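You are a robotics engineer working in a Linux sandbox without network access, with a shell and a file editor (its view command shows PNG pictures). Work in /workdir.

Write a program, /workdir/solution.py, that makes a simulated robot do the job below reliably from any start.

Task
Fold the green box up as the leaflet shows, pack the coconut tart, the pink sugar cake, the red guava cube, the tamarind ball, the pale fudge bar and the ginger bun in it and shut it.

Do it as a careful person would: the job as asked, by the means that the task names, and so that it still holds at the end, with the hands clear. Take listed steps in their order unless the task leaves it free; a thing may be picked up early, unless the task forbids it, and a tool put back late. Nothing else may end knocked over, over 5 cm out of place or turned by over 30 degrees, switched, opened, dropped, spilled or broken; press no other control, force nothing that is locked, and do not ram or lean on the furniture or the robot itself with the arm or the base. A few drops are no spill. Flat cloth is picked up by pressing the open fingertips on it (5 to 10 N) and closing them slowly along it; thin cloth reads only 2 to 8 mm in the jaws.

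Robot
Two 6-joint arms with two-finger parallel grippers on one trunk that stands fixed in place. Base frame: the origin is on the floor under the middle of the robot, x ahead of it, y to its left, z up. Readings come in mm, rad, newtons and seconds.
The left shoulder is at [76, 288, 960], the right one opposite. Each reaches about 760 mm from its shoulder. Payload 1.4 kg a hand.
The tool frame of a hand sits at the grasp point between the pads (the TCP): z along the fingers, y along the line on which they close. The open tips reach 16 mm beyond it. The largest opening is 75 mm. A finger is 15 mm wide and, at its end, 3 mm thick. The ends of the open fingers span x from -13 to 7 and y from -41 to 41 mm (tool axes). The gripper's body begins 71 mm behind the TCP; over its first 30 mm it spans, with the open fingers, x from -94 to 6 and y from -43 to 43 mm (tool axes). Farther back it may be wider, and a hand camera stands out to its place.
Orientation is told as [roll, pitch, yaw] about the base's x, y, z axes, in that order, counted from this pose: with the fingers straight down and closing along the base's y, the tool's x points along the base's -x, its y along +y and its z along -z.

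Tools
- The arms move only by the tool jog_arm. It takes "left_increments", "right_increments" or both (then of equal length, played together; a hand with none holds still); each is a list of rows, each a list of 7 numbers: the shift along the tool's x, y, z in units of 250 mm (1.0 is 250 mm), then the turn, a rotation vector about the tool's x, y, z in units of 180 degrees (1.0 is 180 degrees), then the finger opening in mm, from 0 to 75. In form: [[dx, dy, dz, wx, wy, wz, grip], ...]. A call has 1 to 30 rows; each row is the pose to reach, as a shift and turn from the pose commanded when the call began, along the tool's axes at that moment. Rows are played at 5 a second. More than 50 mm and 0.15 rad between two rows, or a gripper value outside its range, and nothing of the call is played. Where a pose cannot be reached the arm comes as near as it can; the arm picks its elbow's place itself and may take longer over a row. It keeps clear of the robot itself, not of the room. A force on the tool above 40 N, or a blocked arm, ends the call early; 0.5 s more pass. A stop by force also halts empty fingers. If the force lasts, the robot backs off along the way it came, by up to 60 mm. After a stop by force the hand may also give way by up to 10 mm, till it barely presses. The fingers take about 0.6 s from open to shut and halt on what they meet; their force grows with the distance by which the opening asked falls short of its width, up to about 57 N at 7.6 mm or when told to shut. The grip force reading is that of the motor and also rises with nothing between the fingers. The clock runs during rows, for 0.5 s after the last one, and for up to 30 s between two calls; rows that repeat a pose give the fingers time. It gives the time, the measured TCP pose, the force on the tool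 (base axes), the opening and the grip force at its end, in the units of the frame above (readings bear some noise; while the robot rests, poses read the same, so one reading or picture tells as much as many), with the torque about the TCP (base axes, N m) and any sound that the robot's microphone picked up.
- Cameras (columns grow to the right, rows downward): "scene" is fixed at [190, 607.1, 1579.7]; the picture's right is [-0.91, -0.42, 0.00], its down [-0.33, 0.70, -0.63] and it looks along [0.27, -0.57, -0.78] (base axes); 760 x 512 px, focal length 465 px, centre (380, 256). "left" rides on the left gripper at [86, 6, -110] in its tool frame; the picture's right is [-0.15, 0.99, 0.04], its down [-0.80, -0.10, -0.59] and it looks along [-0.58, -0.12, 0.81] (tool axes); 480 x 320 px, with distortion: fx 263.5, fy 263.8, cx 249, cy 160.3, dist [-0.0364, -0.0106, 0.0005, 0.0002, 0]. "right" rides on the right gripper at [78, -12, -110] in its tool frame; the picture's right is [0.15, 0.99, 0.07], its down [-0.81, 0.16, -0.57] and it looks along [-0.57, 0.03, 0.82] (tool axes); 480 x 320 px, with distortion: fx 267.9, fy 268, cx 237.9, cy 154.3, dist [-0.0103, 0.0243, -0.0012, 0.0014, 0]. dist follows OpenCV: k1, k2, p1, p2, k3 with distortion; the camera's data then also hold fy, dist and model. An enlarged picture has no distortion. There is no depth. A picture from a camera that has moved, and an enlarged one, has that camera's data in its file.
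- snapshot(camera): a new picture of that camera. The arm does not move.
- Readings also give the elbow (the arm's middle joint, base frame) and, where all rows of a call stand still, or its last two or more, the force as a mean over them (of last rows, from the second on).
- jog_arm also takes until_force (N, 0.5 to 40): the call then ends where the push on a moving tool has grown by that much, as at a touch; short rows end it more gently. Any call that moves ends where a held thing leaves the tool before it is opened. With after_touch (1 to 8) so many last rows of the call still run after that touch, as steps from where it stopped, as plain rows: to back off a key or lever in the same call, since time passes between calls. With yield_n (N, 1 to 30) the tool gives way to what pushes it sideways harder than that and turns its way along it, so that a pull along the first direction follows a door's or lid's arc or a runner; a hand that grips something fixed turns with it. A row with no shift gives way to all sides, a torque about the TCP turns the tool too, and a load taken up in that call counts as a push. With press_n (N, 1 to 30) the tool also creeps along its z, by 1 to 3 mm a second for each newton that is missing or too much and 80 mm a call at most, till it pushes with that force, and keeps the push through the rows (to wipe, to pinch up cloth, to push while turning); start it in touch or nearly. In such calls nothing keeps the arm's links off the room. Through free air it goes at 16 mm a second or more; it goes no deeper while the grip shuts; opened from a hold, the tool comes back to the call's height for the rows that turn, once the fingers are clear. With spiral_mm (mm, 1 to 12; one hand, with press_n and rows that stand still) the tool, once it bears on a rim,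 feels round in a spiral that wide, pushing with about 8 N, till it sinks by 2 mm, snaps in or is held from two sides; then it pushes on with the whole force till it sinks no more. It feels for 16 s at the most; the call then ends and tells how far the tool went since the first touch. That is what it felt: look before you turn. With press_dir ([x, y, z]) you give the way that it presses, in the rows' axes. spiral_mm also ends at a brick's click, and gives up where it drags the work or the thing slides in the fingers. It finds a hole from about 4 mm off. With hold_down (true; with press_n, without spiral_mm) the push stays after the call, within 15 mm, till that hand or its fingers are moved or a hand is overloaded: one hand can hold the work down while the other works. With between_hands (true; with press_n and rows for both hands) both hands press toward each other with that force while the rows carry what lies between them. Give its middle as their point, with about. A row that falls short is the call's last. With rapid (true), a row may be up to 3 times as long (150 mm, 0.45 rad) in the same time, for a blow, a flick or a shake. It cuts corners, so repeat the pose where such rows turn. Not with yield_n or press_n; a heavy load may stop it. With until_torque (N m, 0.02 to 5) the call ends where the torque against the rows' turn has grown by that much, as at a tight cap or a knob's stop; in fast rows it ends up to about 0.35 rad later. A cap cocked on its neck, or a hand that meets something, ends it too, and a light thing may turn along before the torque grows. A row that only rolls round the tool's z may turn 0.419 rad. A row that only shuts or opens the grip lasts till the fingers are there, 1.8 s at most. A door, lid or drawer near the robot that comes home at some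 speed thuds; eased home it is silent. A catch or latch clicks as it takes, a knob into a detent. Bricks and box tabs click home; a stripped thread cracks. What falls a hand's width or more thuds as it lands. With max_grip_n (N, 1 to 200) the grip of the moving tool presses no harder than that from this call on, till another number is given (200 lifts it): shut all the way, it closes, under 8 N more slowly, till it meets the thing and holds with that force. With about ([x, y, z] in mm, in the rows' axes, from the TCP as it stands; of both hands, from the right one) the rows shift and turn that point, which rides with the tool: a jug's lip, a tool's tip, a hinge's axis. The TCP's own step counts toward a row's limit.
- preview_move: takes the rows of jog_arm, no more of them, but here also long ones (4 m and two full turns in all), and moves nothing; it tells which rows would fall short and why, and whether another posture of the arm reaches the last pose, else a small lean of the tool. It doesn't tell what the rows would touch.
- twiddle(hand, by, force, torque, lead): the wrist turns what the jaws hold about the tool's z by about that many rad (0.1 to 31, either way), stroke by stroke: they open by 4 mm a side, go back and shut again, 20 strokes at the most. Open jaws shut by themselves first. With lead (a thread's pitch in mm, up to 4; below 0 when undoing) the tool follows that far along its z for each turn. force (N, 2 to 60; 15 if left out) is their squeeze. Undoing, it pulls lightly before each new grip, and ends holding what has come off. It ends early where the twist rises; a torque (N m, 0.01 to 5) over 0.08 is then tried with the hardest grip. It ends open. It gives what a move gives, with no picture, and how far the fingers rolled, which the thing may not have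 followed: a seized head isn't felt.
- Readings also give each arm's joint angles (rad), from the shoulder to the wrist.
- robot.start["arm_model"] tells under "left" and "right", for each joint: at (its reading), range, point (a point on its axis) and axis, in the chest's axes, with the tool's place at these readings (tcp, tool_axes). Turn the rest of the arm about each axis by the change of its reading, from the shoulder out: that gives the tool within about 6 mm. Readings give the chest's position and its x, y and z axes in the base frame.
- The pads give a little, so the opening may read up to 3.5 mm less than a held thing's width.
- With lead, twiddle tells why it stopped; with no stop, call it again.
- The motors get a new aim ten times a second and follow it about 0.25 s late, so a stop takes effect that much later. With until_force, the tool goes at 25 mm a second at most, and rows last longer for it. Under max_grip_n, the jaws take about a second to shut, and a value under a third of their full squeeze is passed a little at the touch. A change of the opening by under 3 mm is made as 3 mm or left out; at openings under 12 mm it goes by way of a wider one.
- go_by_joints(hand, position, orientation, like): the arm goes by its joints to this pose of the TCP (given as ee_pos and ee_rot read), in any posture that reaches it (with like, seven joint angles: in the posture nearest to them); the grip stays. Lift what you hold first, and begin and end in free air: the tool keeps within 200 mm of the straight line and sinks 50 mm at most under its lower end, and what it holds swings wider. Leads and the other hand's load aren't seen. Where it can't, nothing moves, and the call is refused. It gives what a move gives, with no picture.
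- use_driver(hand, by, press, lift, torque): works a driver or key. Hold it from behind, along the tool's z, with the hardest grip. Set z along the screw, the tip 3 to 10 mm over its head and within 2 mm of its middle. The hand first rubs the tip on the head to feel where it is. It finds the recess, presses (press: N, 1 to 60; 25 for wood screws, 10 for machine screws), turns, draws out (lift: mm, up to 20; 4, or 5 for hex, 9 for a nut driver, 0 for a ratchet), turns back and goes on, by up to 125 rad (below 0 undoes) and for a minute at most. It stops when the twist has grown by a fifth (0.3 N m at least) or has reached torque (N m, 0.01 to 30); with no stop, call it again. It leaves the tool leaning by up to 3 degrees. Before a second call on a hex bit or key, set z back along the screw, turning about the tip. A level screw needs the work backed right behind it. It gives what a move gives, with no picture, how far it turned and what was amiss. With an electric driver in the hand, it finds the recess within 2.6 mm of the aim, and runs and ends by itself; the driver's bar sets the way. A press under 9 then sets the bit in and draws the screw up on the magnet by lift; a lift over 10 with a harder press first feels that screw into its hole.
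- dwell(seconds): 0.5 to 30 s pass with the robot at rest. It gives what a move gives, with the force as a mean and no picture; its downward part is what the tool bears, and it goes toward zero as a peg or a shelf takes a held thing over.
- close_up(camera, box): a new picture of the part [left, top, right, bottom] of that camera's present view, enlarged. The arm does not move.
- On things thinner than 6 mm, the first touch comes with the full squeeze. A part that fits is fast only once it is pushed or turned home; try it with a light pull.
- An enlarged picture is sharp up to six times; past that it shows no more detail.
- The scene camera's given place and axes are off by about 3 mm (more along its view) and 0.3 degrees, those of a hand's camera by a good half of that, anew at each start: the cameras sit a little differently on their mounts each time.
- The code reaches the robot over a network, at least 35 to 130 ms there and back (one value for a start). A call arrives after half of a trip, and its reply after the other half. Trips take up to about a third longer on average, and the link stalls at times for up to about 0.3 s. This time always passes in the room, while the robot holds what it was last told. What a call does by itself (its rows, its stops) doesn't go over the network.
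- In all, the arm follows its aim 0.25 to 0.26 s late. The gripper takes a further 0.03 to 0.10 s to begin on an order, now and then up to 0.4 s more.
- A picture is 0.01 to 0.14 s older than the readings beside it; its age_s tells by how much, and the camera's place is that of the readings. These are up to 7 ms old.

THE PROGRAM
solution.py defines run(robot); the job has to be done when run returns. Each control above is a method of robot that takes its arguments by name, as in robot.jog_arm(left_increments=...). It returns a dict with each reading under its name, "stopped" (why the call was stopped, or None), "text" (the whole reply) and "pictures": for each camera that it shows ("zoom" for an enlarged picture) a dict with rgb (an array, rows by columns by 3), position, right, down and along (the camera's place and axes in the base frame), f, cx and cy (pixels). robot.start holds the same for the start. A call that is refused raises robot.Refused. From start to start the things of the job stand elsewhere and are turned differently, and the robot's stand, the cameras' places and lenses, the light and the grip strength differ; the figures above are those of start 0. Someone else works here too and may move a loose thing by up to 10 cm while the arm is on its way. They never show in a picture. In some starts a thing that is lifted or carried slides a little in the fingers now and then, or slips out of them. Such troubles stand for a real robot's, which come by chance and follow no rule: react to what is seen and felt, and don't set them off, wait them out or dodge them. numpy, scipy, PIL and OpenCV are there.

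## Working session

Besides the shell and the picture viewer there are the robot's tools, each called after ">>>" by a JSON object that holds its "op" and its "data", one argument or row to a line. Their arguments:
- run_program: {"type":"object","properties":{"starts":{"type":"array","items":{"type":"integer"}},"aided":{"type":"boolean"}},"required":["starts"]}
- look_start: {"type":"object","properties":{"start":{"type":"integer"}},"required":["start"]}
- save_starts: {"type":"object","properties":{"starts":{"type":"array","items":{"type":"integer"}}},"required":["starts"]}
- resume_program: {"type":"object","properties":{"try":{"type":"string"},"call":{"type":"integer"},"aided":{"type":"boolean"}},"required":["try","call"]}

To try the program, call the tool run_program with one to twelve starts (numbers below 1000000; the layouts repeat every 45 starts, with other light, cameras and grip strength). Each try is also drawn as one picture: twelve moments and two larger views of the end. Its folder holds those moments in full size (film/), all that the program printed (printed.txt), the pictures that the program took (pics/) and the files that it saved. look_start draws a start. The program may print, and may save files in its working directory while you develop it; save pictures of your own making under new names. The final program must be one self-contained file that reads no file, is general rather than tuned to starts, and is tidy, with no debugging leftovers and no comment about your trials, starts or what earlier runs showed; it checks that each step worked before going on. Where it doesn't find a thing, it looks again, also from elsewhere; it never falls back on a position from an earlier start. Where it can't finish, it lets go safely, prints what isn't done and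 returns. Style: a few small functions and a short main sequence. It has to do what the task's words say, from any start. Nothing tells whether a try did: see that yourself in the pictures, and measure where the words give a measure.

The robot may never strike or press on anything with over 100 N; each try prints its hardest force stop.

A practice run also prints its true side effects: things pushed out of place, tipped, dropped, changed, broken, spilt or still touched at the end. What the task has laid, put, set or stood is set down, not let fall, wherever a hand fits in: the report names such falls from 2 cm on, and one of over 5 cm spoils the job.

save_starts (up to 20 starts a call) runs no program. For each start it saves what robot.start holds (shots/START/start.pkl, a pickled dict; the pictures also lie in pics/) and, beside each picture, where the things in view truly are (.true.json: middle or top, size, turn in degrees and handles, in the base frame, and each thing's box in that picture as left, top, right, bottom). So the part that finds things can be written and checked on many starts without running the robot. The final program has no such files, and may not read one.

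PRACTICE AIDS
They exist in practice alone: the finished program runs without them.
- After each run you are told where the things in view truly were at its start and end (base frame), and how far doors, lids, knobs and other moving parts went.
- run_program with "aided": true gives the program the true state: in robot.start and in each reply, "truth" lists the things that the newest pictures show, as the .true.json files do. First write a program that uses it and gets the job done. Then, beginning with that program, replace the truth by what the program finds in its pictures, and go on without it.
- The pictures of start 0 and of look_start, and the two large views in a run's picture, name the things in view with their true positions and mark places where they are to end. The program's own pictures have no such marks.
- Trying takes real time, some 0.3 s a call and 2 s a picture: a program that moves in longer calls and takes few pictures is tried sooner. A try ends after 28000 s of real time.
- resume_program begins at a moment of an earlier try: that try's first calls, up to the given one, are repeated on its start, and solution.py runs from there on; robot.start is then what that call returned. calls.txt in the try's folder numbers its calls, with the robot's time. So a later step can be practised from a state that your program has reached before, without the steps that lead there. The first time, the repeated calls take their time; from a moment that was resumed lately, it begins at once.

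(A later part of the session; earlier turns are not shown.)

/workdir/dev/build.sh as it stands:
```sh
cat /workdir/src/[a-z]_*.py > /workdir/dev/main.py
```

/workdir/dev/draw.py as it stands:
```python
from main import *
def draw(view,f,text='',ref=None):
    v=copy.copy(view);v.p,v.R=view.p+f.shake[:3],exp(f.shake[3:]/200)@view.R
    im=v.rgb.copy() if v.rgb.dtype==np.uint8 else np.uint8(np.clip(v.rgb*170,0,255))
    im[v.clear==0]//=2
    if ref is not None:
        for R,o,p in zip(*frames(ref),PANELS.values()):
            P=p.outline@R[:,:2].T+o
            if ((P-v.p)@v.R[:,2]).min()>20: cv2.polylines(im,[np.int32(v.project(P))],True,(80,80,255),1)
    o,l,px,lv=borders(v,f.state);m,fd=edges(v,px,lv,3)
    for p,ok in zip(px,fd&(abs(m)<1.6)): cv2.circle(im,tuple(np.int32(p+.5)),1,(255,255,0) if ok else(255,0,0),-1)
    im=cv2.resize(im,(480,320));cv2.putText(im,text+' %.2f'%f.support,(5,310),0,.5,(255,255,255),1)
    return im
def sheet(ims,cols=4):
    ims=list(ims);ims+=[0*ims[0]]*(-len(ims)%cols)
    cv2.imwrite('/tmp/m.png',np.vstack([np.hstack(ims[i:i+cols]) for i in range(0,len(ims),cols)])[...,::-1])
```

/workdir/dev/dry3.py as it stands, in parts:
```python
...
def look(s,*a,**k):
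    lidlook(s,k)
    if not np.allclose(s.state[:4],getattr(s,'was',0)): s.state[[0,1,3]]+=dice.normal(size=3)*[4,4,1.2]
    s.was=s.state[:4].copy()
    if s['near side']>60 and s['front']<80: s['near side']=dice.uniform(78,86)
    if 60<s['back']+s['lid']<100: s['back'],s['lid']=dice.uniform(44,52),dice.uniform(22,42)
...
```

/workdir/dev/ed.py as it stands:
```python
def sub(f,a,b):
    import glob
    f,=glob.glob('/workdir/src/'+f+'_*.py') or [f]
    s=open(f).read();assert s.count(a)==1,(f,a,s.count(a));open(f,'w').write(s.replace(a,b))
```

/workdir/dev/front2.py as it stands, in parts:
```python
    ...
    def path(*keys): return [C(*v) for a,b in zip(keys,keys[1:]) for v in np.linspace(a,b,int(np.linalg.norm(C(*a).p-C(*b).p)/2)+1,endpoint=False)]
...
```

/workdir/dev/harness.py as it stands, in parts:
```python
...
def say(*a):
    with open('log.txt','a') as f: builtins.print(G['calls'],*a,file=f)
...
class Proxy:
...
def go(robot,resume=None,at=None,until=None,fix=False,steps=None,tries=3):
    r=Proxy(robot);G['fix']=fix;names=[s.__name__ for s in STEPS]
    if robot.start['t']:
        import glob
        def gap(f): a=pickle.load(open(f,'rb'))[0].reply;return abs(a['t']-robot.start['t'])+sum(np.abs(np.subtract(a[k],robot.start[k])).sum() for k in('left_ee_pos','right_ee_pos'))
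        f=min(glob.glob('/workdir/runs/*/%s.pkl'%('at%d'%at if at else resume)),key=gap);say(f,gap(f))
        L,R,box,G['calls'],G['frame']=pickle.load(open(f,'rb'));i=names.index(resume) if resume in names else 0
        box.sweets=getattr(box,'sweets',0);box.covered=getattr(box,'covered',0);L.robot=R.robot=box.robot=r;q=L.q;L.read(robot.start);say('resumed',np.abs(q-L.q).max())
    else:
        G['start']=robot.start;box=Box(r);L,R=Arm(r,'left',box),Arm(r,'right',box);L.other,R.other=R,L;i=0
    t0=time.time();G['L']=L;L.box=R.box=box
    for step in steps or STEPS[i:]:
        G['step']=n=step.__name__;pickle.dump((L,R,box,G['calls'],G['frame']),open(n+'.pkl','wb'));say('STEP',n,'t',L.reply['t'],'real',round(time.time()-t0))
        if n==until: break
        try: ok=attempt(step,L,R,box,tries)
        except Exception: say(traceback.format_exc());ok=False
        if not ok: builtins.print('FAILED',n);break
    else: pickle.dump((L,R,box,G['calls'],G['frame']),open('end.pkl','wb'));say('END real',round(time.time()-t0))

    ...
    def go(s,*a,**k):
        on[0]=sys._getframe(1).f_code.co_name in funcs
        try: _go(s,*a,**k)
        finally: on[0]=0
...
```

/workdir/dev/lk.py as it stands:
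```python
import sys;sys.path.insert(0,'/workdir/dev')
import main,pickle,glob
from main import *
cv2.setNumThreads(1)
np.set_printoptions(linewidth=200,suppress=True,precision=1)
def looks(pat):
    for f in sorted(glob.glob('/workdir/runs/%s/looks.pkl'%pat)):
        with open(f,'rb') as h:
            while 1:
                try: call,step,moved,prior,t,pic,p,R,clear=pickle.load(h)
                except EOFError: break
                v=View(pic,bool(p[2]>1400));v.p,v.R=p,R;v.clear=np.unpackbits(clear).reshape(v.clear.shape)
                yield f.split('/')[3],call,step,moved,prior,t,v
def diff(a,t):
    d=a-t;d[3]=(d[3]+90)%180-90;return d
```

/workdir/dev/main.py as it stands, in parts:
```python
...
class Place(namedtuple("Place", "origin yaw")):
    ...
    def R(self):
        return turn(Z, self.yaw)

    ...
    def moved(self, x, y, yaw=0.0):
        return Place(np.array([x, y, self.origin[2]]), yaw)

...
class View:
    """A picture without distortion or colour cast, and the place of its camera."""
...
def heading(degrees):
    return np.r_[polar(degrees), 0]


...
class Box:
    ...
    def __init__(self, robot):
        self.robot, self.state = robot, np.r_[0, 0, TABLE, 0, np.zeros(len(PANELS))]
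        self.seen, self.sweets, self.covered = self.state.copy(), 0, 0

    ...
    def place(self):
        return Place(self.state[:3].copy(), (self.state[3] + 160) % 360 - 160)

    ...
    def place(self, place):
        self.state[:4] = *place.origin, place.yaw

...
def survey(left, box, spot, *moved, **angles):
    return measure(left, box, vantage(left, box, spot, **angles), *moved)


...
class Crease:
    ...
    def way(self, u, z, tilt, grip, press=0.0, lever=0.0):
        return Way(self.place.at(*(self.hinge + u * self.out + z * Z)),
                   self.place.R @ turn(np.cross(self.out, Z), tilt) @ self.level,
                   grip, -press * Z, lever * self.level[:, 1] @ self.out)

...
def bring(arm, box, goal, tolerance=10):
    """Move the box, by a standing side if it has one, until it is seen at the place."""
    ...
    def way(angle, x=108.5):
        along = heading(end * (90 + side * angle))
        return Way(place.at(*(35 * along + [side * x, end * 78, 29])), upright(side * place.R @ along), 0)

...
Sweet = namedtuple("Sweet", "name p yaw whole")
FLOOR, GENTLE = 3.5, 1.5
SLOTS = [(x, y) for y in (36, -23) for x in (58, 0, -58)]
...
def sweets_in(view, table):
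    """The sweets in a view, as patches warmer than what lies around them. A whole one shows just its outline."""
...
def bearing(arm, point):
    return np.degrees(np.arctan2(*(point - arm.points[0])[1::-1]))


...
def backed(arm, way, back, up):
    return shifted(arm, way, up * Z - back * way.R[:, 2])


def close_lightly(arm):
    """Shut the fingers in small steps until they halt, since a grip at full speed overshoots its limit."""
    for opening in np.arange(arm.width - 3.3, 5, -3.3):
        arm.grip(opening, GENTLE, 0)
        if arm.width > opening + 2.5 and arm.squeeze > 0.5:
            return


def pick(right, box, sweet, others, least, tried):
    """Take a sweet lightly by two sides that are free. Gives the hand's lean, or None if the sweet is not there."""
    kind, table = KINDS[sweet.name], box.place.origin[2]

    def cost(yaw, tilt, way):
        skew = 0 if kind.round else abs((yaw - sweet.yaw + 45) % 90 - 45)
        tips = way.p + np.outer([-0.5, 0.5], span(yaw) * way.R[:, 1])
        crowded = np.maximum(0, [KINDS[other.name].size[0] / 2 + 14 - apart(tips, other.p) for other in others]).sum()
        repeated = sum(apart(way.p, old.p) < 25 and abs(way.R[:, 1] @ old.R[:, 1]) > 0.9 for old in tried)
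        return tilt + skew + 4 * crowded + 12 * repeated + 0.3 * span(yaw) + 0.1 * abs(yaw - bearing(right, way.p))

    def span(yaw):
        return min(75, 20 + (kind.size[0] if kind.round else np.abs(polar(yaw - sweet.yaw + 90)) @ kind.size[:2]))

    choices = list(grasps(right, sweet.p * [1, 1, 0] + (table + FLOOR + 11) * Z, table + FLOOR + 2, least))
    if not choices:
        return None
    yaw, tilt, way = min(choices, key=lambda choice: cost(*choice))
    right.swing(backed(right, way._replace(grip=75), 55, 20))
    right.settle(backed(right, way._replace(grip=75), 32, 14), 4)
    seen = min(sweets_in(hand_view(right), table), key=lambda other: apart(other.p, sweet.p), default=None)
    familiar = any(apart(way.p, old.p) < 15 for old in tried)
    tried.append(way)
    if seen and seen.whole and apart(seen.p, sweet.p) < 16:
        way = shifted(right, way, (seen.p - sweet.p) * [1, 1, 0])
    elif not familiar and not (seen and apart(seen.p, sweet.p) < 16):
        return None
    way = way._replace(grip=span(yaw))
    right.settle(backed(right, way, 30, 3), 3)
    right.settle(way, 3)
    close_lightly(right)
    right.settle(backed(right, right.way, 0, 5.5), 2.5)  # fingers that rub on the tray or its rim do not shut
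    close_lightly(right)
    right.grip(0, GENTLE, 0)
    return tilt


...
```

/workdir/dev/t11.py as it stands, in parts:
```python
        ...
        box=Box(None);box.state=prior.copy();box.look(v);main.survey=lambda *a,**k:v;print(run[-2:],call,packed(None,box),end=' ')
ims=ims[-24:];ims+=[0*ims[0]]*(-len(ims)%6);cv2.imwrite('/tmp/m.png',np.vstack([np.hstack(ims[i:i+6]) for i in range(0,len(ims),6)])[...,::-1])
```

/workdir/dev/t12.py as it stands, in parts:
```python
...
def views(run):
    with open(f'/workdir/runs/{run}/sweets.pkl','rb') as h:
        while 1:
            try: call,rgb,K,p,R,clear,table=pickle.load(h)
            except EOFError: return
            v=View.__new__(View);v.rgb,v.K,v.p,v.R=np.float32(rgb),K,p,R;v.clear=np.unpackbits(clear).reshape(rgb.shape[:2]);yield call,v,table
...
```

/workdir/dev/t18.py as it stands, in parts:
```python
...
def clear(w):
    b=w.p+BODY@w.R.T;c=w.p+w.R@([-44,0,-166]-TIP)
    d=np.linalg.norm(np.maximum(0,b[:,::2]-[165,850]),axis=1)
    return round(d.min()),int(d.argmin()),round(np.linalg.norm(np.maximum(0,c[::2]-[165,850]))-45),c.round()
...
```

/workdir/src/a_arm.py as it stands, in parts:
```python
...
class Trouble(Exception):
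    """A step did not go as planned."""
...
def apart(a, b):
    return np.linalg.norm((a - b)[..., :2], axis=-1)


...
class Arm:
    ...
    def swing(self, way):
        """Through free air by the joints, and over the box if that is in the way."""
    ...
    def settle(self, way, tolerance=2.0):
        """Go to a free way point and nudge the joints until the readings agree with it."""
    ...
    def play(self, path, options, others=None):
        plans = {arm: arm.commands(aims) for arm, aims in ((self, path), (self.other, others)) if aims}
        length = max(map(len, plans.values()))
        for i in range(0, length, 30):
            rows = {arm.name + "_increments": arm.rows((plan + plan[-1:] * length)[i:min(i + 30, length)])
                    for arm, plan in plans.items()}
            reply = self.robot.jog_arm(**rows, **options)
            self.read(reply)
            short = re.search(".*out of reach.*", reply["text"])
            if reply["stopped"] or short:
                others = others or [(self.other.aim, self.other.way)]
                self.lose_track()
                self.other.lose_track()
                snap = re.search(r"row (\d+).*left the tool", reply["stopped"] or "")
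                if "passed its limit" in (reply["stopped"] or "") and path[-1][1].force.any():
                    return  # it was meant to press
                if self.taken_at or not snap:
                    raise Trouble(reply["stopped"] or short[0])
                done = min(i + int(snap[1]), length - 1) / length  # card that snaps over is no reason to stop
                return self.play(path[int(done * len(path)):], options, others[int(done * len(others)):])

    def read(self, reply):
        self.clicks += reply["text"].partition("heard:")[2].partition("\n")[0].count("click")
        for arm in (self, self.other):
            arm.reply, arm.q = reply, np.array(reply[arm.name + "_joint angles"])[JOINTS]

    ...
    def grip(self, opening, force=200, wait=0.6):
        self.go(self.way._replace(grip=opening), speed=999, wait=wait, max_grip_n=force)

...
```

```bash
cd /workdir/dev; python3 - <<'E'
from ed import sub
sub('f','FLOOR, GENTLE = 3.5, 1.5','FLOOR, GENTLE = 3.5, 1')
sub('f','''def close_lightly(arm):
    """Shut the fingers in small steps until they halt, since a grip at full speed overshoots its limit."""
    for opening in np.arange(arm.width - 3.3, 5, -3.3):
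        arm.grip(opening, GENTLE, 0)
        if arm.width > opening + 2.5 and arm.squeeze > 0.5:
            return
''','''def draw_tray(right, box, sweet, others, tried):
    """Slide the baking tray a little nearer, just once, with the fingertips pressed on a spot that was cleared."""
    spots = [way for way in tried if way.R[2, 2] < -0.76 and min(apart(way.p, s.p) for s in [sweet, *others]) > 48]
    if box.tray_drawn or not spots:
        raise Trouble(f"the {sweet.name} is out of reach")
    box.tray_drawn, inward = True, -heading(bearing(right, sweet.p))
    begin = min(spots, key=lambda way: apart(way.p, sweet.p + 100 * inward))._replace(grip=30)
    end, force = begin._replace(p=begin.p + 36 * inward), 3 * inward - 8 * Z
    right.swing(backed(right, begin, 30, 30))
    right.settle(begin, 3)
    right.go(begin._replace(force=force), end._replace(force=force), speed=30, wait=0.4)
    right.go(end, backed(right, end, 30, 30))
''')
sub('f','''    if not choices:
        return None
''','''    if not choices:
        draw_tray(right, box, sweet, others, tried)
        return None
''')
sub('f','''Gives the hand's lean, or None if the sweet is not there.''','''Gives the hand's lean, or None if it needs a new look.''')
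sub('f','''    close_lightly(right)
    right.settle(backed(right, right.way, 0, 5.5), 2.5)  # fingers that rub on the tray or its rim do not shut
    close_lightly(right)
    right.grip(0, GENTLE, 0)
''','''    right.grip(0, GENTLE, 1.0)
    right.settle(backed(right, right.way, 0, 5), 2.5)  # fingers that rub on the tray or its rim do not shut
    for _ in range(4):
        width = right.width
        right.grip(0, GENTLE, 0.2)
        if width - right.width < 0.5:
            break
''')
sub('d','self.seen, self.sweets, self.covered = self.state.copy(), 0, 0','self.seen, self.sweets, self.covered, self.tray_drawn = self.state.copy(), 0, 0, False')
sub('a','''                if self.taken_at or not snap:
''','''                if not snap or self.taken_at and self.shuts_on_nothing():
''')
sub('a','''    def read(self, reply):''','''    def shuts_on_nothing(self):
        self.read(self.robot.jog_arm(**{self.name + "_increments": [[0] * 7] * 4}))
        return self.width < 12

    def read(self, reply):''')
sub('harness.py',"box.sweets=getattr","box.tray_drawn=getattr(box,'tray_drawn',False);box.sweets=getattr")
E
sh build.sh
cat > x10.py <<'E'
import sys
sys.path.insert(0,'/workdir/dev')
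import harness,main
from harness import *
def near(L,R,box):
    survey(L,box,(0,20));bring(L,box,box.place.moved(385,180),tolerance=20)
_d=main.draw_tray
def draw_tray(R,box,*a):
    f=lambda:say('tray',[(t['name'][:4],t['centre'],t['yaw']) for t in box.robot.snapshot(camera='right')['truth'] if 'box' not in t['name']])
    f();_d(R,box,*a);f()
main.draw_tray=draw_tray
def run(robot): harness.go(robot,steps=[get_bearings,near,main.pack],tries=2)
E
python3 -c "import x10" && cp x10.py ../solution.py; cat dry3.py | head -50
```

```text
import sys;sys.path.insert(0,'/workdir/dev')
import main,pickle,traceback
from main import *
BODY=np.array([(x,y,z) for x in(-94,6) for y in(-43,43) for z in(-71,-101)]+[(x,y,z) for x in(66,106) for y in(-20,20) for z in(-100,-130)]+[(-90,y,-47) for y in(-26,26)])-TIP
class Rb:
    Refused=KeyError
    start=pickle.load(open(f'/workdir/shots/{sys.argv[1]}/start.pkl','rb'))
    def __getattr__(s,n): return lambda **k:s.start
def play(s,path,options,others=None):
    if others:
        for a,b in zip(path,others): play(s,[a],{});play(s.other,[b],{})
        return
    s.aim,s.way=path[-1];s.q=s.command=s.aim;s.clicks=2;return
    where='>'.join([f'{f.name}:{f.lineno}' for f in traceback.extract_stack() if 'main' in f.filename and f.lineno>260][-2:]);rec['n']+=1
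    po,Ro=s.other.pose();wo=po+Ro@([-44,0,-166]-TIP);bo=po+BODY@Ro.T
    for q,way in path:
        p,R,_=s.forward(q+s.offset);w=p+R@([-44,0,-166]-TIP);b=p+BODY@R.T
        for k,v in(('wrists',np.linalg.norm(w-wo)),('z',b[:,2].min()-box.state[2]),('hands',np.linalg.norm(b[:,None]-bo,axis=2).min()),('plate',min(np.linalg.norm(np.maximum(0,b[:,::2]-[165,850]),axis=1).min(),np.linalg.norm(np.maximum(0,w[::2]-[165,850]))-45))): rec[k]=min(rec.get(k,(1e9,)),(round(v),where))
    s.aim,s.way=path[-1];s.q=s.command=s.aim;s.clicks=2
Arm.play=play;Arm.squeeze=2
Arm.width=property(lambda s:9 if any(f.name in('back_wall_up','lock_tabs') for f in traceback.extract_stack()) else 60 if traceback.extract_stack()[-2].name=='stroke' else 40 if any(f.name=='pack' for f in traceback.extract_stack()) else 2.5)
def cal(arm,state,ways):
    for w in itertools.islice(ways,20): arm.swing(w)
main.calibrate=cal;Box.look=lambda *a,**k:None
Rb.start['pictures']['zoom']=Rb.start['pictures']['scene']
r=Rb();box=Box(r);L,R=Arm(r,'left',box),Arm(r,'right',box);L.other,R.other=R,L
import json
T={}
for c in('scene','left','right'): T.update({t['name']:Sweet(t['name'],np.array(t['centre']),t['yaw'],True) for t in json.load(open(f'/workdir/shots/{sys.argv[1]}/pics/000_{c}.true.json'))['things'] if t['name'] in KINDS})
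main.sweets_in=lambda v,z:list(T.values())
_put=main.put
def put(R,way):
    s=min(T.values(),key=lambda s:apart(s.p,R.taken_at.p));T[s.name]=s._replace(p=way.p);_put(R,way)
main.put=put
main.packed=lambda l,b:(survey(l,b,(8,8),slant=5,side=100,distance=335),rest(l,.8),(sum(inside(b,s) for s in T.values()),np.array([(s.p-b.place.origin)@b.place.R for s in T.values() if inside(b,s)]*400).reshape(-1,3)))[2]

dice=np.random.default_rng(int(sys.argv[2]))
def cal(arm,state,ways):
    arm.offset=dice.normal(size=6)*[.007,.011,.011,.055,.022,.055];arm.shift=dice.normal(size=3)*[8,6,3]
    for w in itertools.islice(ways,4): arm.swing(w)

_n=[0]
def lidlook(s,k):
    if k.get('choices'):
        _n[0]+=len(k['choices'])==4
        for n,a in zip(LID,LID_POSES[[0,1,1,3,3][_n[0]]]): s[n]=a
def look(s,*a,**k):
    lidlook(s,k)
    if not np.allclose(s.state[:4],getattr(s,'was',0)): s.state[[0,1,3]]+=dice.normal(size=3)*[4,4,1.2]
    s.was=s.state[:4].copy()
```

>>> {"op": "run_program", "data": {
  "starts": [25,70,20,22],
  "aided": true
}}

```text
start 25: the program ran to its end; ended at 948 s after 568 calls; force stops 0; side effects: none; picture: runs/160_start25/film.png
truly, at the start (base frame, mm): green box middle [474.0, 180.0, 744.0], turned 169.0 degrees; coconut tart middle [628.0, -275.0, 756.0], turned 164.0 degrees; green box inside top [474.0, 178.0, 746.0], turned 169.0 degrees; pink sugar cake middle [677.0, -253.0, 757.0], turned -150.0 degrees; red guava cube middle [664.0, -331.0, 759.0], turned 156.0 degrees; tamarind ball middle [716.0, -348.0, 761.0], turned -3.0 degrees; pale fudge bar middle [746.0, -207.0, 758.0], turned -140.0 degrees; ginger bun middle [768.0, -294.0, 758.0], turned -48.0 degrees; green box right lid wing middle [319.0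, 2.0, 744.0], turned to 0.0 degrees (shut 90.0, open 0.0); green box right back ear middle [329.0, 104.0, 744.0], turned to 0.0 degrees (shut 90.0, open 0.0); green box lid middle [435.0, -18.0, 744.0], turned to 0.0 degrees (shut 90.0, open 0.0); green box right side middle [348.0, 204.0, 744.0], turned to 0.0 degrees (shut 90.0, open 0.0); green box back wall middle [454.0, 78.0, 744.0], turned to -0.0 degrees (shut 90.0, open 0.0); green box lid flap middle [417.0, -110.0, 744.0], turned to 0.0 degrees (shut 90.0, open 0.0); green box right front ear middle [369.0, 308.0, 744.0], turned to 0.0 degrees (shut 90.0, open 0.0); green box left lid wing middle [551.0, -43.0, 744.0], turned to 0.0 degrees (shut 90.0, open 0.0)
truly, at the end (base frame, mm): green box middle [400.0, 175.0, 744.0], turned 171.0 degrees; coconut tart middle [391.0, 140.0, 756.0], turned -144.0 degrees; green box inside top [400.0, 173.0, 746.0], turned 171.0 degrees; pink sugar cake middle [697.0, -306.0, 757.0], turned -151.0 degrees; red guava cube middle [335.0, 150.0, 759.0], turned -118.0 degrees; tamarind ball middle [444.0, 122.0, 760.0], turned 61.0 degrees; pale fudge bar middle [341.0, 200.0, 757.0], turned -120.0 degrees; ginger bun middle [756.0, -300.0, 758.0], turned -49.0 degrees; green box front wall middle [416.0, 277.0, 745.0], turned to 0.1 degrees (shut 90.0, open 0.0); green box wall top middle [420.0, 301.0, 745.0], turned to -0.0 degrees (shut 90.0, open 0.0); green box right side middle [274.0, 194.0, 745.0], turned to 0.0 degrees (shut 90.0, open 0.0); green box inner wall middle [424.0, 325.0, 745.0], turned to -0.0 degrees (shut 90.0, open 0.0); green box back wall middle [384.0, 72.0, 744.0], turned to 0.0 degrees (shut 90.0, open 0.0); green box left side middle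 [527.0, 155.0, 745.0], turned to 0.0 degrees (shut 90.0, open 0.0); green box right front ear middle [290.0, 298.0, 745.0], turned to 0.0 degrees (shut 90.0, open 0.0); green box left front ear middle [543.0, 259.0, 745.0], turned to 0.0 degrees (shut 90.0, open 0.0)
truly, parts that move: green box right lid wing turns from 90 (shut) to 0 (open) degrees: 0 at the start, 0 to 0 on the way, 0 at the end; green box right back ear turns from 90 (shut) to 0 (open) degrees: 0 at the start, 0 to 0 on the way, 0 at the end; green box lid turns from 90 (shut) to 0 (open) degrees: 0 at the start, -0.1 to 0 on the way, -0 at the end; green box right side turns from 90 (shut) to 0 (open) degrees: 0 at the start, 0 to 0 on the way, 0 at the end; green box back wall turns from 90 (shut) to 0 (open) degrees: -0 at the start, -0 to 0.1 on the way, 0 at the end; green box lid flap turns from 90 (shut) to 0 (open) degrees: 0 at the start, 0 to 0 on the way, 0 at the end; green box right front ear turns from 90 (shut) to 0 (open) degrees: 0 at the start, 0 to 0 on the way, 0 at the end; green box left lid wing turns from 90 (shut) to 0 (open) degrees: 0 at the start, 0 to 0 on the way, 0 at the end
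FAILED pack

start 70: the program ran to its end; ended at 412 s after 192 calls; force stops 0; side effects: none; picture: runs/160_start70/film.png
truly, at the start (base frame, mm): green box middle [474.0, 180.0, 744.0], turned 169.0 degrees; coconut tart middle [628.0, -275.0, 756.0], turned 164.0 degrees; green box inside top [474.0, 178.0, 746.0], turned 169.0 degrees; pink sugar cake middle [677.0, -253.0, 757.0], turned -150.0 degrees; red guava cube middle [664.0, -331.0, 759.0], turned 156.0 degrees; tamarind ball middle [716.0, -348.0, 761.0], turned -3.0 degrees; pale fudge bar middle [746.0, -207.0, 758.0], turned -140.0 degrees; ginger bun middle [768.0, -294.0, 758.0], turned -48.0 degrees; green box right back ear middle [329.0, 104.0, 744.0], turned to 0.0 degrees (shut 90.0, open 0.0); green box right lid wing middle [319.0, 2.0, 744.0], turned to 0.0 degrees (shut 90.0, open 0.0); green box right side middle [348.0, 204.0, 744.0], turned to 0.0 degrees (shut 90.0, open 0.0); green box lid flap middle [417.0, -110.0, 744.0], turned to 0.0 degrees (shut 90.0, open 0.0); green box lid middle [435.0, -18.0, 744.0], turned to 0.0 degrees (shut 90.0, open 0.0); green box back wall middle [454.0, 78.0, 744.0], turned to -0.0 degrees (shut 90.0, open 0.0); green box right front ear middle [369.0, 308.0, 744.0], turned to 0.0 degrees (shut 90.0, open 0.0); green box left lid wing middle [551.0, -43.0, 744.0], turned to 0.0 degrees (shut 90.0, open 0.0)
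truly, at the end (base frame, mm): green box middle [412.0, 172.0, 744.0], turned 170.0 degrees; coconut tart middle [344.0, 143.0, 756.0], turned -138.0 degrees; green box inside top [412.0, 170.0, 746.0], turned 170.0 degrees; pink sugar cake middle [667.0, -253.0, 757.0], turned -150.0 degrees; red guava cube middle [654.0, -331.0, 759.0], turned 156.0 degrees; tamarind ball middle [706.0, -348.0, 761.0], turned -3.0 degrees; pale fudge bar middle [737.0, -207.0, 758.0], turned -140.0 degrees; ginger bun middle [758.0, -294.0, 758.0], turned -48.0 degrees; green box front wall middle [429.0, 274.0, 745.0], turned to 0.0 degrees (shut 90.0, open 0.0); green box wall top middle [434.0, 298.0, 745.0], turned to -0.0 degrees (shut 90.0, open 0.0); green box right side middle [286.0, 194.0, 745.0], turned to 0.0 degrees (shut 90.0, open 0.0); green box back wall middle [395.0, 70.0, 745.0], turned to 0.0 degrees (shut 90.0, open 0.0); green box inner wall middle [438.0, 322.0, 745.0], turned to -0.0 degrees (shut 90.0, open 0.0); green box left side middle [538.0, 150.0, 745.0], turned to 0.0 degrees (shut 90.0, open 0.0); green box right front ear middle [304.0, 297.0, 745.0], turned to 0.0 degrees (shut 90.0, open 0.0); green box left front ear middle [556.0, 254.0, 745.0], turned to 0.0 degrees (shut 90.0, open 0.0)
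truly, parts that move: green box right back ear turns from 90 (shut) to 0 (open) degrees: 0 at the start, 0 to 0.1 on the way, 0.1 at the end; green box right lid wing turns from 90 (shut) to 0 (open) degrees: 0 at the start, 0 to 0 on the way, 0 at the end; green box right side turns from 90 (shut) to 0 (open) degrees: 0 at the start, 0 to 0 on the way, 0 at the end; green box lid flap turns from 90 (shut) to 0 (open) degrees: 0 at the start, 0 to 0 on the way, 0 at the end; green box lid turns from 90 (shut) to 0 (open) degrees: 0 at the start, 0 to 0 on the way, -0 at the end; green box back wall turns from 90 (shut) to 0 (open) degrees: -0 at the start, -0 to -0 on the way, 0 at the end; green box right front ear turns from 90 (shut) to 0 (open) degrees: 0 at the start, 0 to 0 on the way, 0 at the end; green box left lid wing turns from 90 (shut) to 0 (open) degrees: 0 at the start, 0 to 0 on the way, 0 at the end
FAILED pack

start 20: the program ran to its end; ended at 649 s after 331 calls; force stops 0; side effects: none; picture: runs/160_start20/film.png
truly, at the start (base frame, mm): green box middle [444.0, 229.0, 737.0], turned 17.0 degrees; coconut tart middle [675.0, -105.0, 750.0], turned -86.0 degrees; green box inside top [444.0, 231.0, 739.0], turned 17.0 degrees; pink sugar cake middle [696.0, -50.0, 752.0], turned 151.0 degrees; red guava cube middle [594.0, -127.0, 752.0], turned 165.0 degrees; tamarind ball middle [604.0, -26.0, 755.0], turned -62.0 degrees; pale fudge bar middle [540.0, -158.0, 750.0], turned 1.0 degrees; ginger bun middle [542.0, -68.0, 752.0], turned 132.0 degrees; green box left side middle [322.0, 192.0, 737.0], turned to 0.0 degrees (shut 90.0, open 0.0); green box left front ear middle [353.0, 91.0, 737.0], turned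 to 0.0 degrees (shut 90.0, open 0.0); green box left back ear middle [292.0, 290.0, 737.0], turned to 0.0 degrees (shut 90.0, open 0.0); green box front wall middle [475.0, 130.0, 737.0], turned to -0.0 degrees (shut 90.0, open 0.0); green box back wall middle [414.0, 328.0, 737.0], turned to -0.0 degrees (shut 90.0, open 0.0); green box wall top middle [482.0, 107.0, 737.0], turned to -0.0 degrees (shut 90.0, open 0.0); green box inner wall middle [489.0, 83.0, 737.0], turned to 0.0 degrees (shut 90.0, open 0.0); green box left lid wing middle [271.0, 390.0, 737.0], turned to 0.0 degrees (shut 90.0, open 0.0)
truly, at the end (base frame, mm): green box middle [405.0, 188.0, 737.0], turned 17.0 degrees; coconut tart middle [414.0, 173.0, 749.0], turned -52.0 degrees; green box inside top [405.0, 190.0, 739.0], turned 17.0 degrees; pink sugar cake middle [363.0, 163.0, 751.0], turned 147.0 degrees; red guava cube middle [471.0, 189.0, 751.0], turned 140.0 degrees; tamarind ball middle [394.0, 223.0, 753.0], turned -30.0 degrees; pale fudge bar middle [338.0, 207.0, 749.0], turned 50.0 degrees; ginger bun middle [449.0, 246.0, 751.0], turned 96.0 degrees; green box lid flap middle [318.0, 470.0, 737.0], turned to 0.0 degrees (shut 90.0, open 0.0); green box left lid wing middle [232.0, 348.0, 738.0], turned to 0.0 degrees (shut 90.0, open 0.0); green box lid middle [346.0, 381.0, 738.0], turned to -0.0 degrees (shut 90.0, open 0.0); green box right lid wing middle [458.0, 418.0, 738.0], turned to 0.0 degrees (shut 90.0, open 0.0); green box left back ear middle [253.0, 249.0, 738.0], turned to 0.0 degrees (shut 90.0, open 0.0); green box back wall middle [375.0, 287.0, 738.0], turned to 0.0 degrees (shut 90.0, open 0.0); green box left front ear middle [314.0, 50.0, 738.0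], turned to 0.0 degrees (shut 90.0, open 0.0); green box inner wall middle [450.0, 43.0, 738.0], turned to -0.0 degrees (shut 90.0, open 0.0)
truly, parts that move: green box left side turns from 90 (shut) to 0 (open) degrees: 0 at the start, 0 to 0 on the way, 0 at the end; green box left front ear turns from 90 (shut) to 0 (open) degrees: 0 at the start, 0 to 0 on the way, 0 at the end; green box left back ear turns from 90 (shut) to 0 (open) degrees: 0 at the start, 0 to 0 on the way, 0 at the end; green box front wall turns from 90 (shut) to 0 (open) degrees: -0 at the start, -0 to -0 on the way, 0 at the end; green box back wall turns from 90 (shut) to 0 (open) degrees: -0 at the start, -0 to -0 on the way, 0 at the end; green box wall top turns from 90 (shut) to 0 (open) degrees: -0 at the start, -0 to -0 on the way, 0 at the end; green box inner wall turns from 90 (shut) to 0 (open) degrees: 0 at the start, 0 to 0 on the way, -0 at the end; green box left lid wing turns from 90 (shut) to 0 (open) degrees: 0 at the start, 0 to 0 on the way, 0 at the end

start 22: the program ran to its end; ended at 587 s after 312 calls; force stops 0; side effects: none; picture: runs/160_start22/film.png
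truly, at the start (base frame, mm): green box middle [424.0, 180.0, 734.0], turned 37.0 degrees; coconut tart middle [419.0, -151.0, 747.0], turned 172.0 degrees; green box inside top [423.0, 181.0, 736.0], turned 37.0 degrees; pink sugar cake middle [451.0, -220.0, 748.0], turned -104.0 degrees; red guava cube middle [515.0, -162.0, 750.0], turned 179.0 degrees; tamarind ball middle [503.0, -110.0, 750.0], turned -30.0 degrees; pale fudge bar middle [559.0, -92.0, 747.0], turned -123.0 degrees; ginger bun middle [614.0, -125.0, 748.0], turned -120.0 degrees; green box left side middle [322.0, 102.0, 734.0], turned to 0.0 degrees (shut 90.0, open 0.0); green box left front ear middle [386.0, 19.0, 734.0], turned to 0.0 degrees (shut 90.0, open 0.0); green box left back ear middle [260.0, 184.0, 734.0], turned to 0.0 degrees (shut 90.0, open 0.0); green box front wall middle [486.0, 98.0, 734.0], turned to -0.0 degrees (shut 90.0, open 0.0); green box back wall middle [361.0, 262.0, 734.0], turned to -0.0 degrees (shut 90.0, open 0.0); green box wall top middle [501.0, 78.0, 734.0], turned to -0.0 degrees (shut 90.0, open 0.0); baking tray middle [510.0, -139.0, 737.0], turned -67.0 degrees; green box inner wall middle [516.0, 58.0, 734.0], turned to 0.0 degrees (shut 90.0, open 0.0)
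truly, at the end (base frame, mm): green box middle [412.0, 178.0, 734.0], turned 37.0 degrees; coconut tart middle [392.0, 209.0, 746.0], turned -152.0 degrees; green box inside top [411.0, 179.0, 736.0], turned 37.0 degrees; pink sugar cake middle [440.0, 249.0, 746.0], turned -34.0 degrees; red guava cube middle [425.0, 159.0, 749.0], turned -128.0 degrees; tamarind ball middle [348.0, 178.0, 749.0], turned -17.0 degrees; pale fudge bar middle [473.0, 197.0, 746.0], turned -129.0 degrees; ginger bun middle [382.0, 128.0, 747.0], turned -81.0 degrees; green box lid flap middle [234.0, 413.0, 734.0], turned to 0.0 degrees (shut 90.0, open 0.0); green box lid middle [291.0, 339.0, 734.0], turned to -0.0 degrees (shut 90.0, open 0.0); green box right lid wing middle [384.0, 412.0, 734.0], turned to 0.0 degrees (shut 90.0, open 0.0); baking tray middle [510.0, -139.0, 737.0], turned -67.0 degrees; green box left lid wing middle [194.0, 270.0, 734.0], turned to 0.0 degrees (shut 90.0, open 0.0); green box left front ear middle [373.0, 17.0, 734.0], turned to 0.0 degrees (shut 90.0, open 0.0); green box back wall middle [350.0, 260.0, 734.0], turned to 0.0 degrees (shut 90.0, open 0.0); green box right back ear middle [452.0, 337.0, 734.0], turned to 0.0 degrees (shut 90.0, open 0.0)
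truly, parts that move: green box left side turns from 90 (shut) to 0 (open) degrees: 0 at the start, 0 to 0 on the way, 0 at the end; green box left front ear turns from 90 (shut) to 0 (open) degrees: 0 at the start, 0 to 0 on the way, 0 at the end; green box left back ear turns from 90 (shut) to 0 (open) degrees: 0 at the start, 0 to 0 on the way, 0 at the end; green box front wall turns from 90 (shut) to 0 (open) degrees: -0 at the start, -0 to -0 on the way, 0 at the end; green box back wall turns from 90 (shut) to 0 (open) degrees: -0 at the start, -0 to -0 on the way, 0 at the end; green box wall top turns from 90 (shut) to 0 (open) degrees: -0 at the start, -0 to -0 on the way, -0 at the end; green box inner wall turns from 90 (shut) to 0 (open) degrees: 0 at the start, 0 to 0 on the way, -0 at the end; green box left lid wing turns from 90 (shut) to 0 (open) degrees: 0 at the start, 0 to 0 on the way, 0 at the end
```

```bash
cd /workdir; for s in 25 70; do echo == $s; grep ' cal ' runs/160_start$s/log.txt;  sed -n '/STEP pack/,$p' runs/160_start$s/log.txt | grep -v ' look ' | cut -c1-330 | head -32; done; for s in 20 22; do grep -E 'pick|stop' runs/160_start$s/log.txt | cut -c1-100; done; cat dev/showsw.py
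```

```text
== 25
42 cal right [ -7.  -0.   8. -28. -18.  21.] [-2.   2.1 -1.3] frame [1.9 4.3 0. ]
81 cal left [ -0.   1. -10.  25. -16.  50.] [ 4.9  8.8 -3.7] frame [1.9 4.3 0. ]
101 STEP pack t 238.6 real 213
105 in 0 0
114 pick red  1 red  [ 4. -1.] (0, array([-28.,  54.])) tilt None w 75.0
118 in 0 0
136 pick red  1 red  [ 4. -4.] (0, array([-27.,  57.])) tilt 30 w 32.7
137 stop ['transfer:1406'] row 7 (right hand): the held thing left the tool; the commanded pose is no [0.3, -0.4, 0.4] [1.3, 0.7, -0.2] 75.0 0.0
146 in 0 0
162 pick red  1 red  [ 3. -0.] (0, array([-22.,  54.])) tilt 30 w 32.5
177 in 1 680
197 pick coco 1 coco [ 1. -2.] (1, array([ 0., -2.])) tilt 21 w 42.8
213 in 2 1508
241 pick tama 1 tama [7. 1.] (1, array([ 3., -4.])) tilt 45 w 32.5
254 in 3 1950
269 pick pale 1 pale [-8. -4.] (0, array([-45., -56.])) tilt None w 75.0
273 in 3 1927
290 tray [('coco', [392.0, 141.0, 756.0], -144.0), ('pink', [708.0, -300.0, 757.0], -151.0), ('red ', [336.0, 153.0, 759.0], -122.0), ('tama', [445.0, 122.0, 760.0], 61.0), ('pale', [746.0, -207.0, 758.0], -140.0), ('ging', [768.0, -294.0, 758.0], -48.0), ('baki', [702.0, -289.0, 747.0], -71.0)]
295 tray [('coco', [392.0, 141.0, 756.0], -144.0), ('pink', [695.0, -301.0, 757.0], -151.0), ('red ', [336.0, 153.0, 759.0], -122.0), ('tama', [445.0, 122.0, 760.0], 61.0), ('pale', [734.0, -208.0, 758.0], -140.0), ('ging', [755.0, -294.0, 758.0], -48.0), ('baki', [689.0, -290.0, 747.0], -70.0)]
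295 pick pale 1 pale [-7. -4.] (1, array([0., 0.])) tilt None w 30.0
299 in 3 1922
320 pick pale 1 pale [ 1. -1.] (1, array([8., 4.])) tilt 48 w 25.6
336 in 4 2559
376 pick tama 0 pink [-310. -231.] None tilt None w 74.6
380 in 4 2589
421 pick tama 0 pink [-306. -230.] None tilt 24 w 0.0
427 in 4 2573
466 !! pack: only 4 sweets are seen in the box
482 in 6 2534 co 6 35 t0 re 63 34 t0 ta -48 45 t0 pa 65 -16 t0
515 pick tama 0 pink [-309. -230.] None tilt None w 75.0
519 in 4 2549
556 !! pack: only 4 sweets are seen in the box
== 70
39 cal right [ -6.  -6.  10. -25. -15.  31.] [-12.    6.1   2.6] frame [-7.3  8.9  0. ]
81 cal left [ -0.   3. -15.  33. -15.  44.] [-3.4 12.9 -0.6] frame [-7.3  8.9  0. ]
101 STEP pack t 239.2 real 213
106 in 0 0
125 pick coco 0 coco [1. 0.] (0, array([2., 2.])) tilt 21 w 44.2
144 in 1 795
149 tray [('coco', [344.0, 143.0, 756.0], -138.0), ('pink', [677.0, -253.0, 757.0], -150.0), ('red ', [664.0, -331.0, 759.0], 156.0), ('tama', [716.0, -348.0, 761.0], -3.0), ('pale', [746.0, -207.0, 758.0], -140.0), ('ging', [768.0, -294.0, 758.0], -48.0), ('baki', [702.0, -289.0, 747.0], -70.0)]
156 tray [('coco', [344.0, 143.0, 756.0], -138.0), ('pink', [667.0, -253.0, 757.0], -150.0), ('red ', [654.0, -331.0, 759.0], 156.0), ('tama', [706.0, -348.0, 761.0], -3.0), ('pale', [737.0, -207.0, 758.0], -140.0), ('ging', [758.0, -294.0, 758.0], -48.0), ('baki', [692.0, -289.0, 747.0], -70.0)]
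156 pick ging 1 ging [ 1. -1.] (1, array([0., 0.])) tilt None w 30.1
160 in 1 798
165 tray [('coco', [344.0, 143.0, 756.0], -138.0), ('pink', [667.0, -253.0, 757.0], -150.0), ('red ', [654.0, -331.0, 759.0], 156.0), ('tama', [706.0, -348.0, 761.0], -3.0), ('pale', [737.0, -207.0, 758.0], -140.0), ('ging', [758.0, -294.0, 758.0], -48.0), ('baki', [692.0, -289.0, 747.0], -70.0)]
165 !! pack: the ginger bun is out of reach
178 in 1 806
183 tray [('coco', [344.0, 143.0, 756.0], -138.0), ('pink', [667.0, -253.0, 757.0], -150.0), ('red ', [654.0, -331.0, 759.0], 156.0), ('tama', [706.0, -348.0, 761.0], -3.0), ('pale', [737.0, -207.0, 758.0], -140.0), ('ging', [758.0, -294.0, 758.0], -48.0), ('baki', [692.0, -289.0, 747.0], -70.0)]
183 !! pack: the ginger bun is out of reach
108 pick ging 1 ging [-11.  -3.] (0, array([65., 39.])) tilt None w 75.0
119 pick ging 1 ging [-11.  -6.] (0, array([-14., -41.])) tilt None w 75.0
142 pick ging 1 ging [-9. -5.] (1, array([ 3., -3.])) tilt 36 w 44.2
176 pick tama 1 tama [-9. -2.] (1, array([ 5., -2.])) tilt 27 w 34.2
210 pick pale 1 pale [-10.  -3.] (1, array([2., 5.])) tilt 15 w 26.4
232 pick red  0 red  [-14.  -7.] None tilt None w 75.0
250 pick red  0 red  [-10.  -6.] (0, array([ 1., -1.])) tilt 27 w 30.1
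282 pick coco 1 coco [-12.  -7.] (0, array([-4., -3.])) tilt 36 w 41.4
319 pick pink 0 pink [-18.  -9.] (0, array([ -1., -10.])) tilt 48 w 37.9
114 pick coco 0 coco [-3. -3.] (0, array([ 30., -68.])) tilt None w 75.2
130 pick pink 1 pink [-8. -5.] (0, array([-0.,  1.])) tilt 36 w 36.8
164 pick coco 0 coco [-4. -3.] (0, array([ 3., -0.])) tilt 21 w 41.2
194 pick tama 1 tama [-4. -2.] (0, array([-0., -3.])) tilt 9 w 31.2
220 pick pale 1 pale [-1. -2.] (1, array([-0.,  3.])) tilt 30 w 26.4
259 pick red  1 red  [-2. -3.] (1, array([4., 0.])) tilt 18 w 29.2
297 pick ging 1 ging [-4. -4.] (1, array([0., 0.])) tilt 21 w 41.6
from lk import *
from draw import *
_m=main.matched;rec=[]
def m(v,s,c,n,t):
    r=_m(v,s,c,n,t);rec.append((r[0],n,s));return r
main.matched=m
def show(v,z):
    rec.clear();list(sweets_in(v,z));im=np.uint8(np.clip(v.rgb*200,0,255));im[v.clear==0]//=2
    for i in range(0,len(rec),6):
        f,n,s=min(rec[i:i+6]);cv2.polylines(im,[cv2.convexHull(np.int32(s))],1,(0,0,255));cv2.putText(im,'%s %.1f'%(n[:2],f),tuple(np.int32(s.mean(0))-[20,0]),0,.4,(0,255,255))
    return im
if __name__=='__main__':
  ims=[]
  for s,ii in((14,(1,2)),(5,(1,2)),(8,(0,2))):
    out,fr,st,scene,T=pickle.load(open(f'/workdir/runs/117_start{s}/shots.pkl','rb'))
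    for i in ii:
        tag,pic,p,R,cl,tr=out[i];v=View(pic);v.p,v.R=p,R;v.clear=np.unpackbits(cl).reshape(v.clear.shape);ims.append(show(v,st[2])[:200])
  sheet(ims,2)
```

```bash
cd /workdir/dev; cat > sv.py <<'E'
import sys,pickle,main
from main import *
_m=main.matched;rec=[]
def m(v,s,c,n,t):
    r=_m(v,s,c,n,t);rec.append((r[0],n,s));return r
main.matched=m
def load(run):
    f=open(f'/workdir/runs/{run}/sweets.pkl','rb');o={}
    try:
        while 1:
            c,rgb,K,p,R,cl,z=pickle.load(f);v=View.__new__(View);v.rgb=np.float32(rgb);v.K,v.p,v.R=K,p,R;v.clear=np.unpackbits(cl)[:rgb[...,0].size].reshape(rgb.shape[:2]);o[c]=v,z
    except EOFError: return o
def show(c,v,z):
    rec.clear();list(sweets_in(v,z));im=np.uint8(np.clip(v.rgb*200,0,255));im[v.clear==0]//=2
    for i in range(0,len(rec),6):
        f,n,s=min(rec[i:i+6]);cv2.polylines(im,[cv2.convexHull(np.int32(s))],1,(0,0,255));cv2.putText(im,'%s %.1f'%(n[:2],f),tuple(np.int32(s.mean(0))-[20,0]),0,.4,(0,255,255))
    cv2.putText(im,str(c),(4,14),0,.5,(255,255,0));return cv2.resize(im,(480,320))[:270]
if __name__=='__main__':
    ims=[]
    for a in sys.argv[1:]:
        if 'start' in a: V=load(a);print(list(V))
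        else: ims.append(show(int(a),*V[int(a)]))
    if ims:
        ims+=[0*ims[0]]*(-len(ims)%3);cv2.imwrite('/tmp/m.png',np.vstack([np.hstack(ims[i:i+3]) for i in range(0,len(ims),3)])[...,::-1])
E
python3 sv.py 160_start70 160_start25 160_start20
```

```text
[108, 110, 113, 146, 148, 162, 164, 180, 182]
[107, 109, 111, 114, 120, 122, 124, 127, 148, 150, 152, 156, 179, 181, 183, 185, 188, 215, 217, 219, 221, 223, 227, 256, 258, 260, 262, 264, 266, 269, 275, 277, 279, 281, 283, 285, 287, 289, 301, 303, 305, 307, 309, 311, 314, 338, 340, 342, 344, 346, 348, 350, 352, 354, 356, 358, 360, 362, 364, 366, 368, 370, 372, 376, 382, 384, 386, 388, 390, 392, 394, 396, 398, 400, 402, 404, 406, 408, 410, 413, 429, 431, 433, 435, 437, 439, 441, 443, 445, 447, 449, 451, 453, 455, 457, 459, 462, 464, 466, 484, 486, 488, 490, 492, 494, 496, 498, 500, 502, 504, 506, 508, 510, 512, 515, 521, 523, 525, 527, 529, 531, 533, 535, 537, 539, 541, 543, 545, 547, 549, 552, 554, 556]
[103, 105, 108, 114, 116, 119, 125, 127, 130, 161, 163, 167, 195, 197, 199, 203, 225, 227, 229, 232, 238, 240, 242, 245, 264, 266, 268, 272, 299, 301, 303, 305, 309]
```

```bash
cd /workdir/dev; python3 sv.py 160_start70 146 148 160_start25 114 342 344 372 160_start20 108 119 232 >/dev/null
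```

```text
(no output)
```

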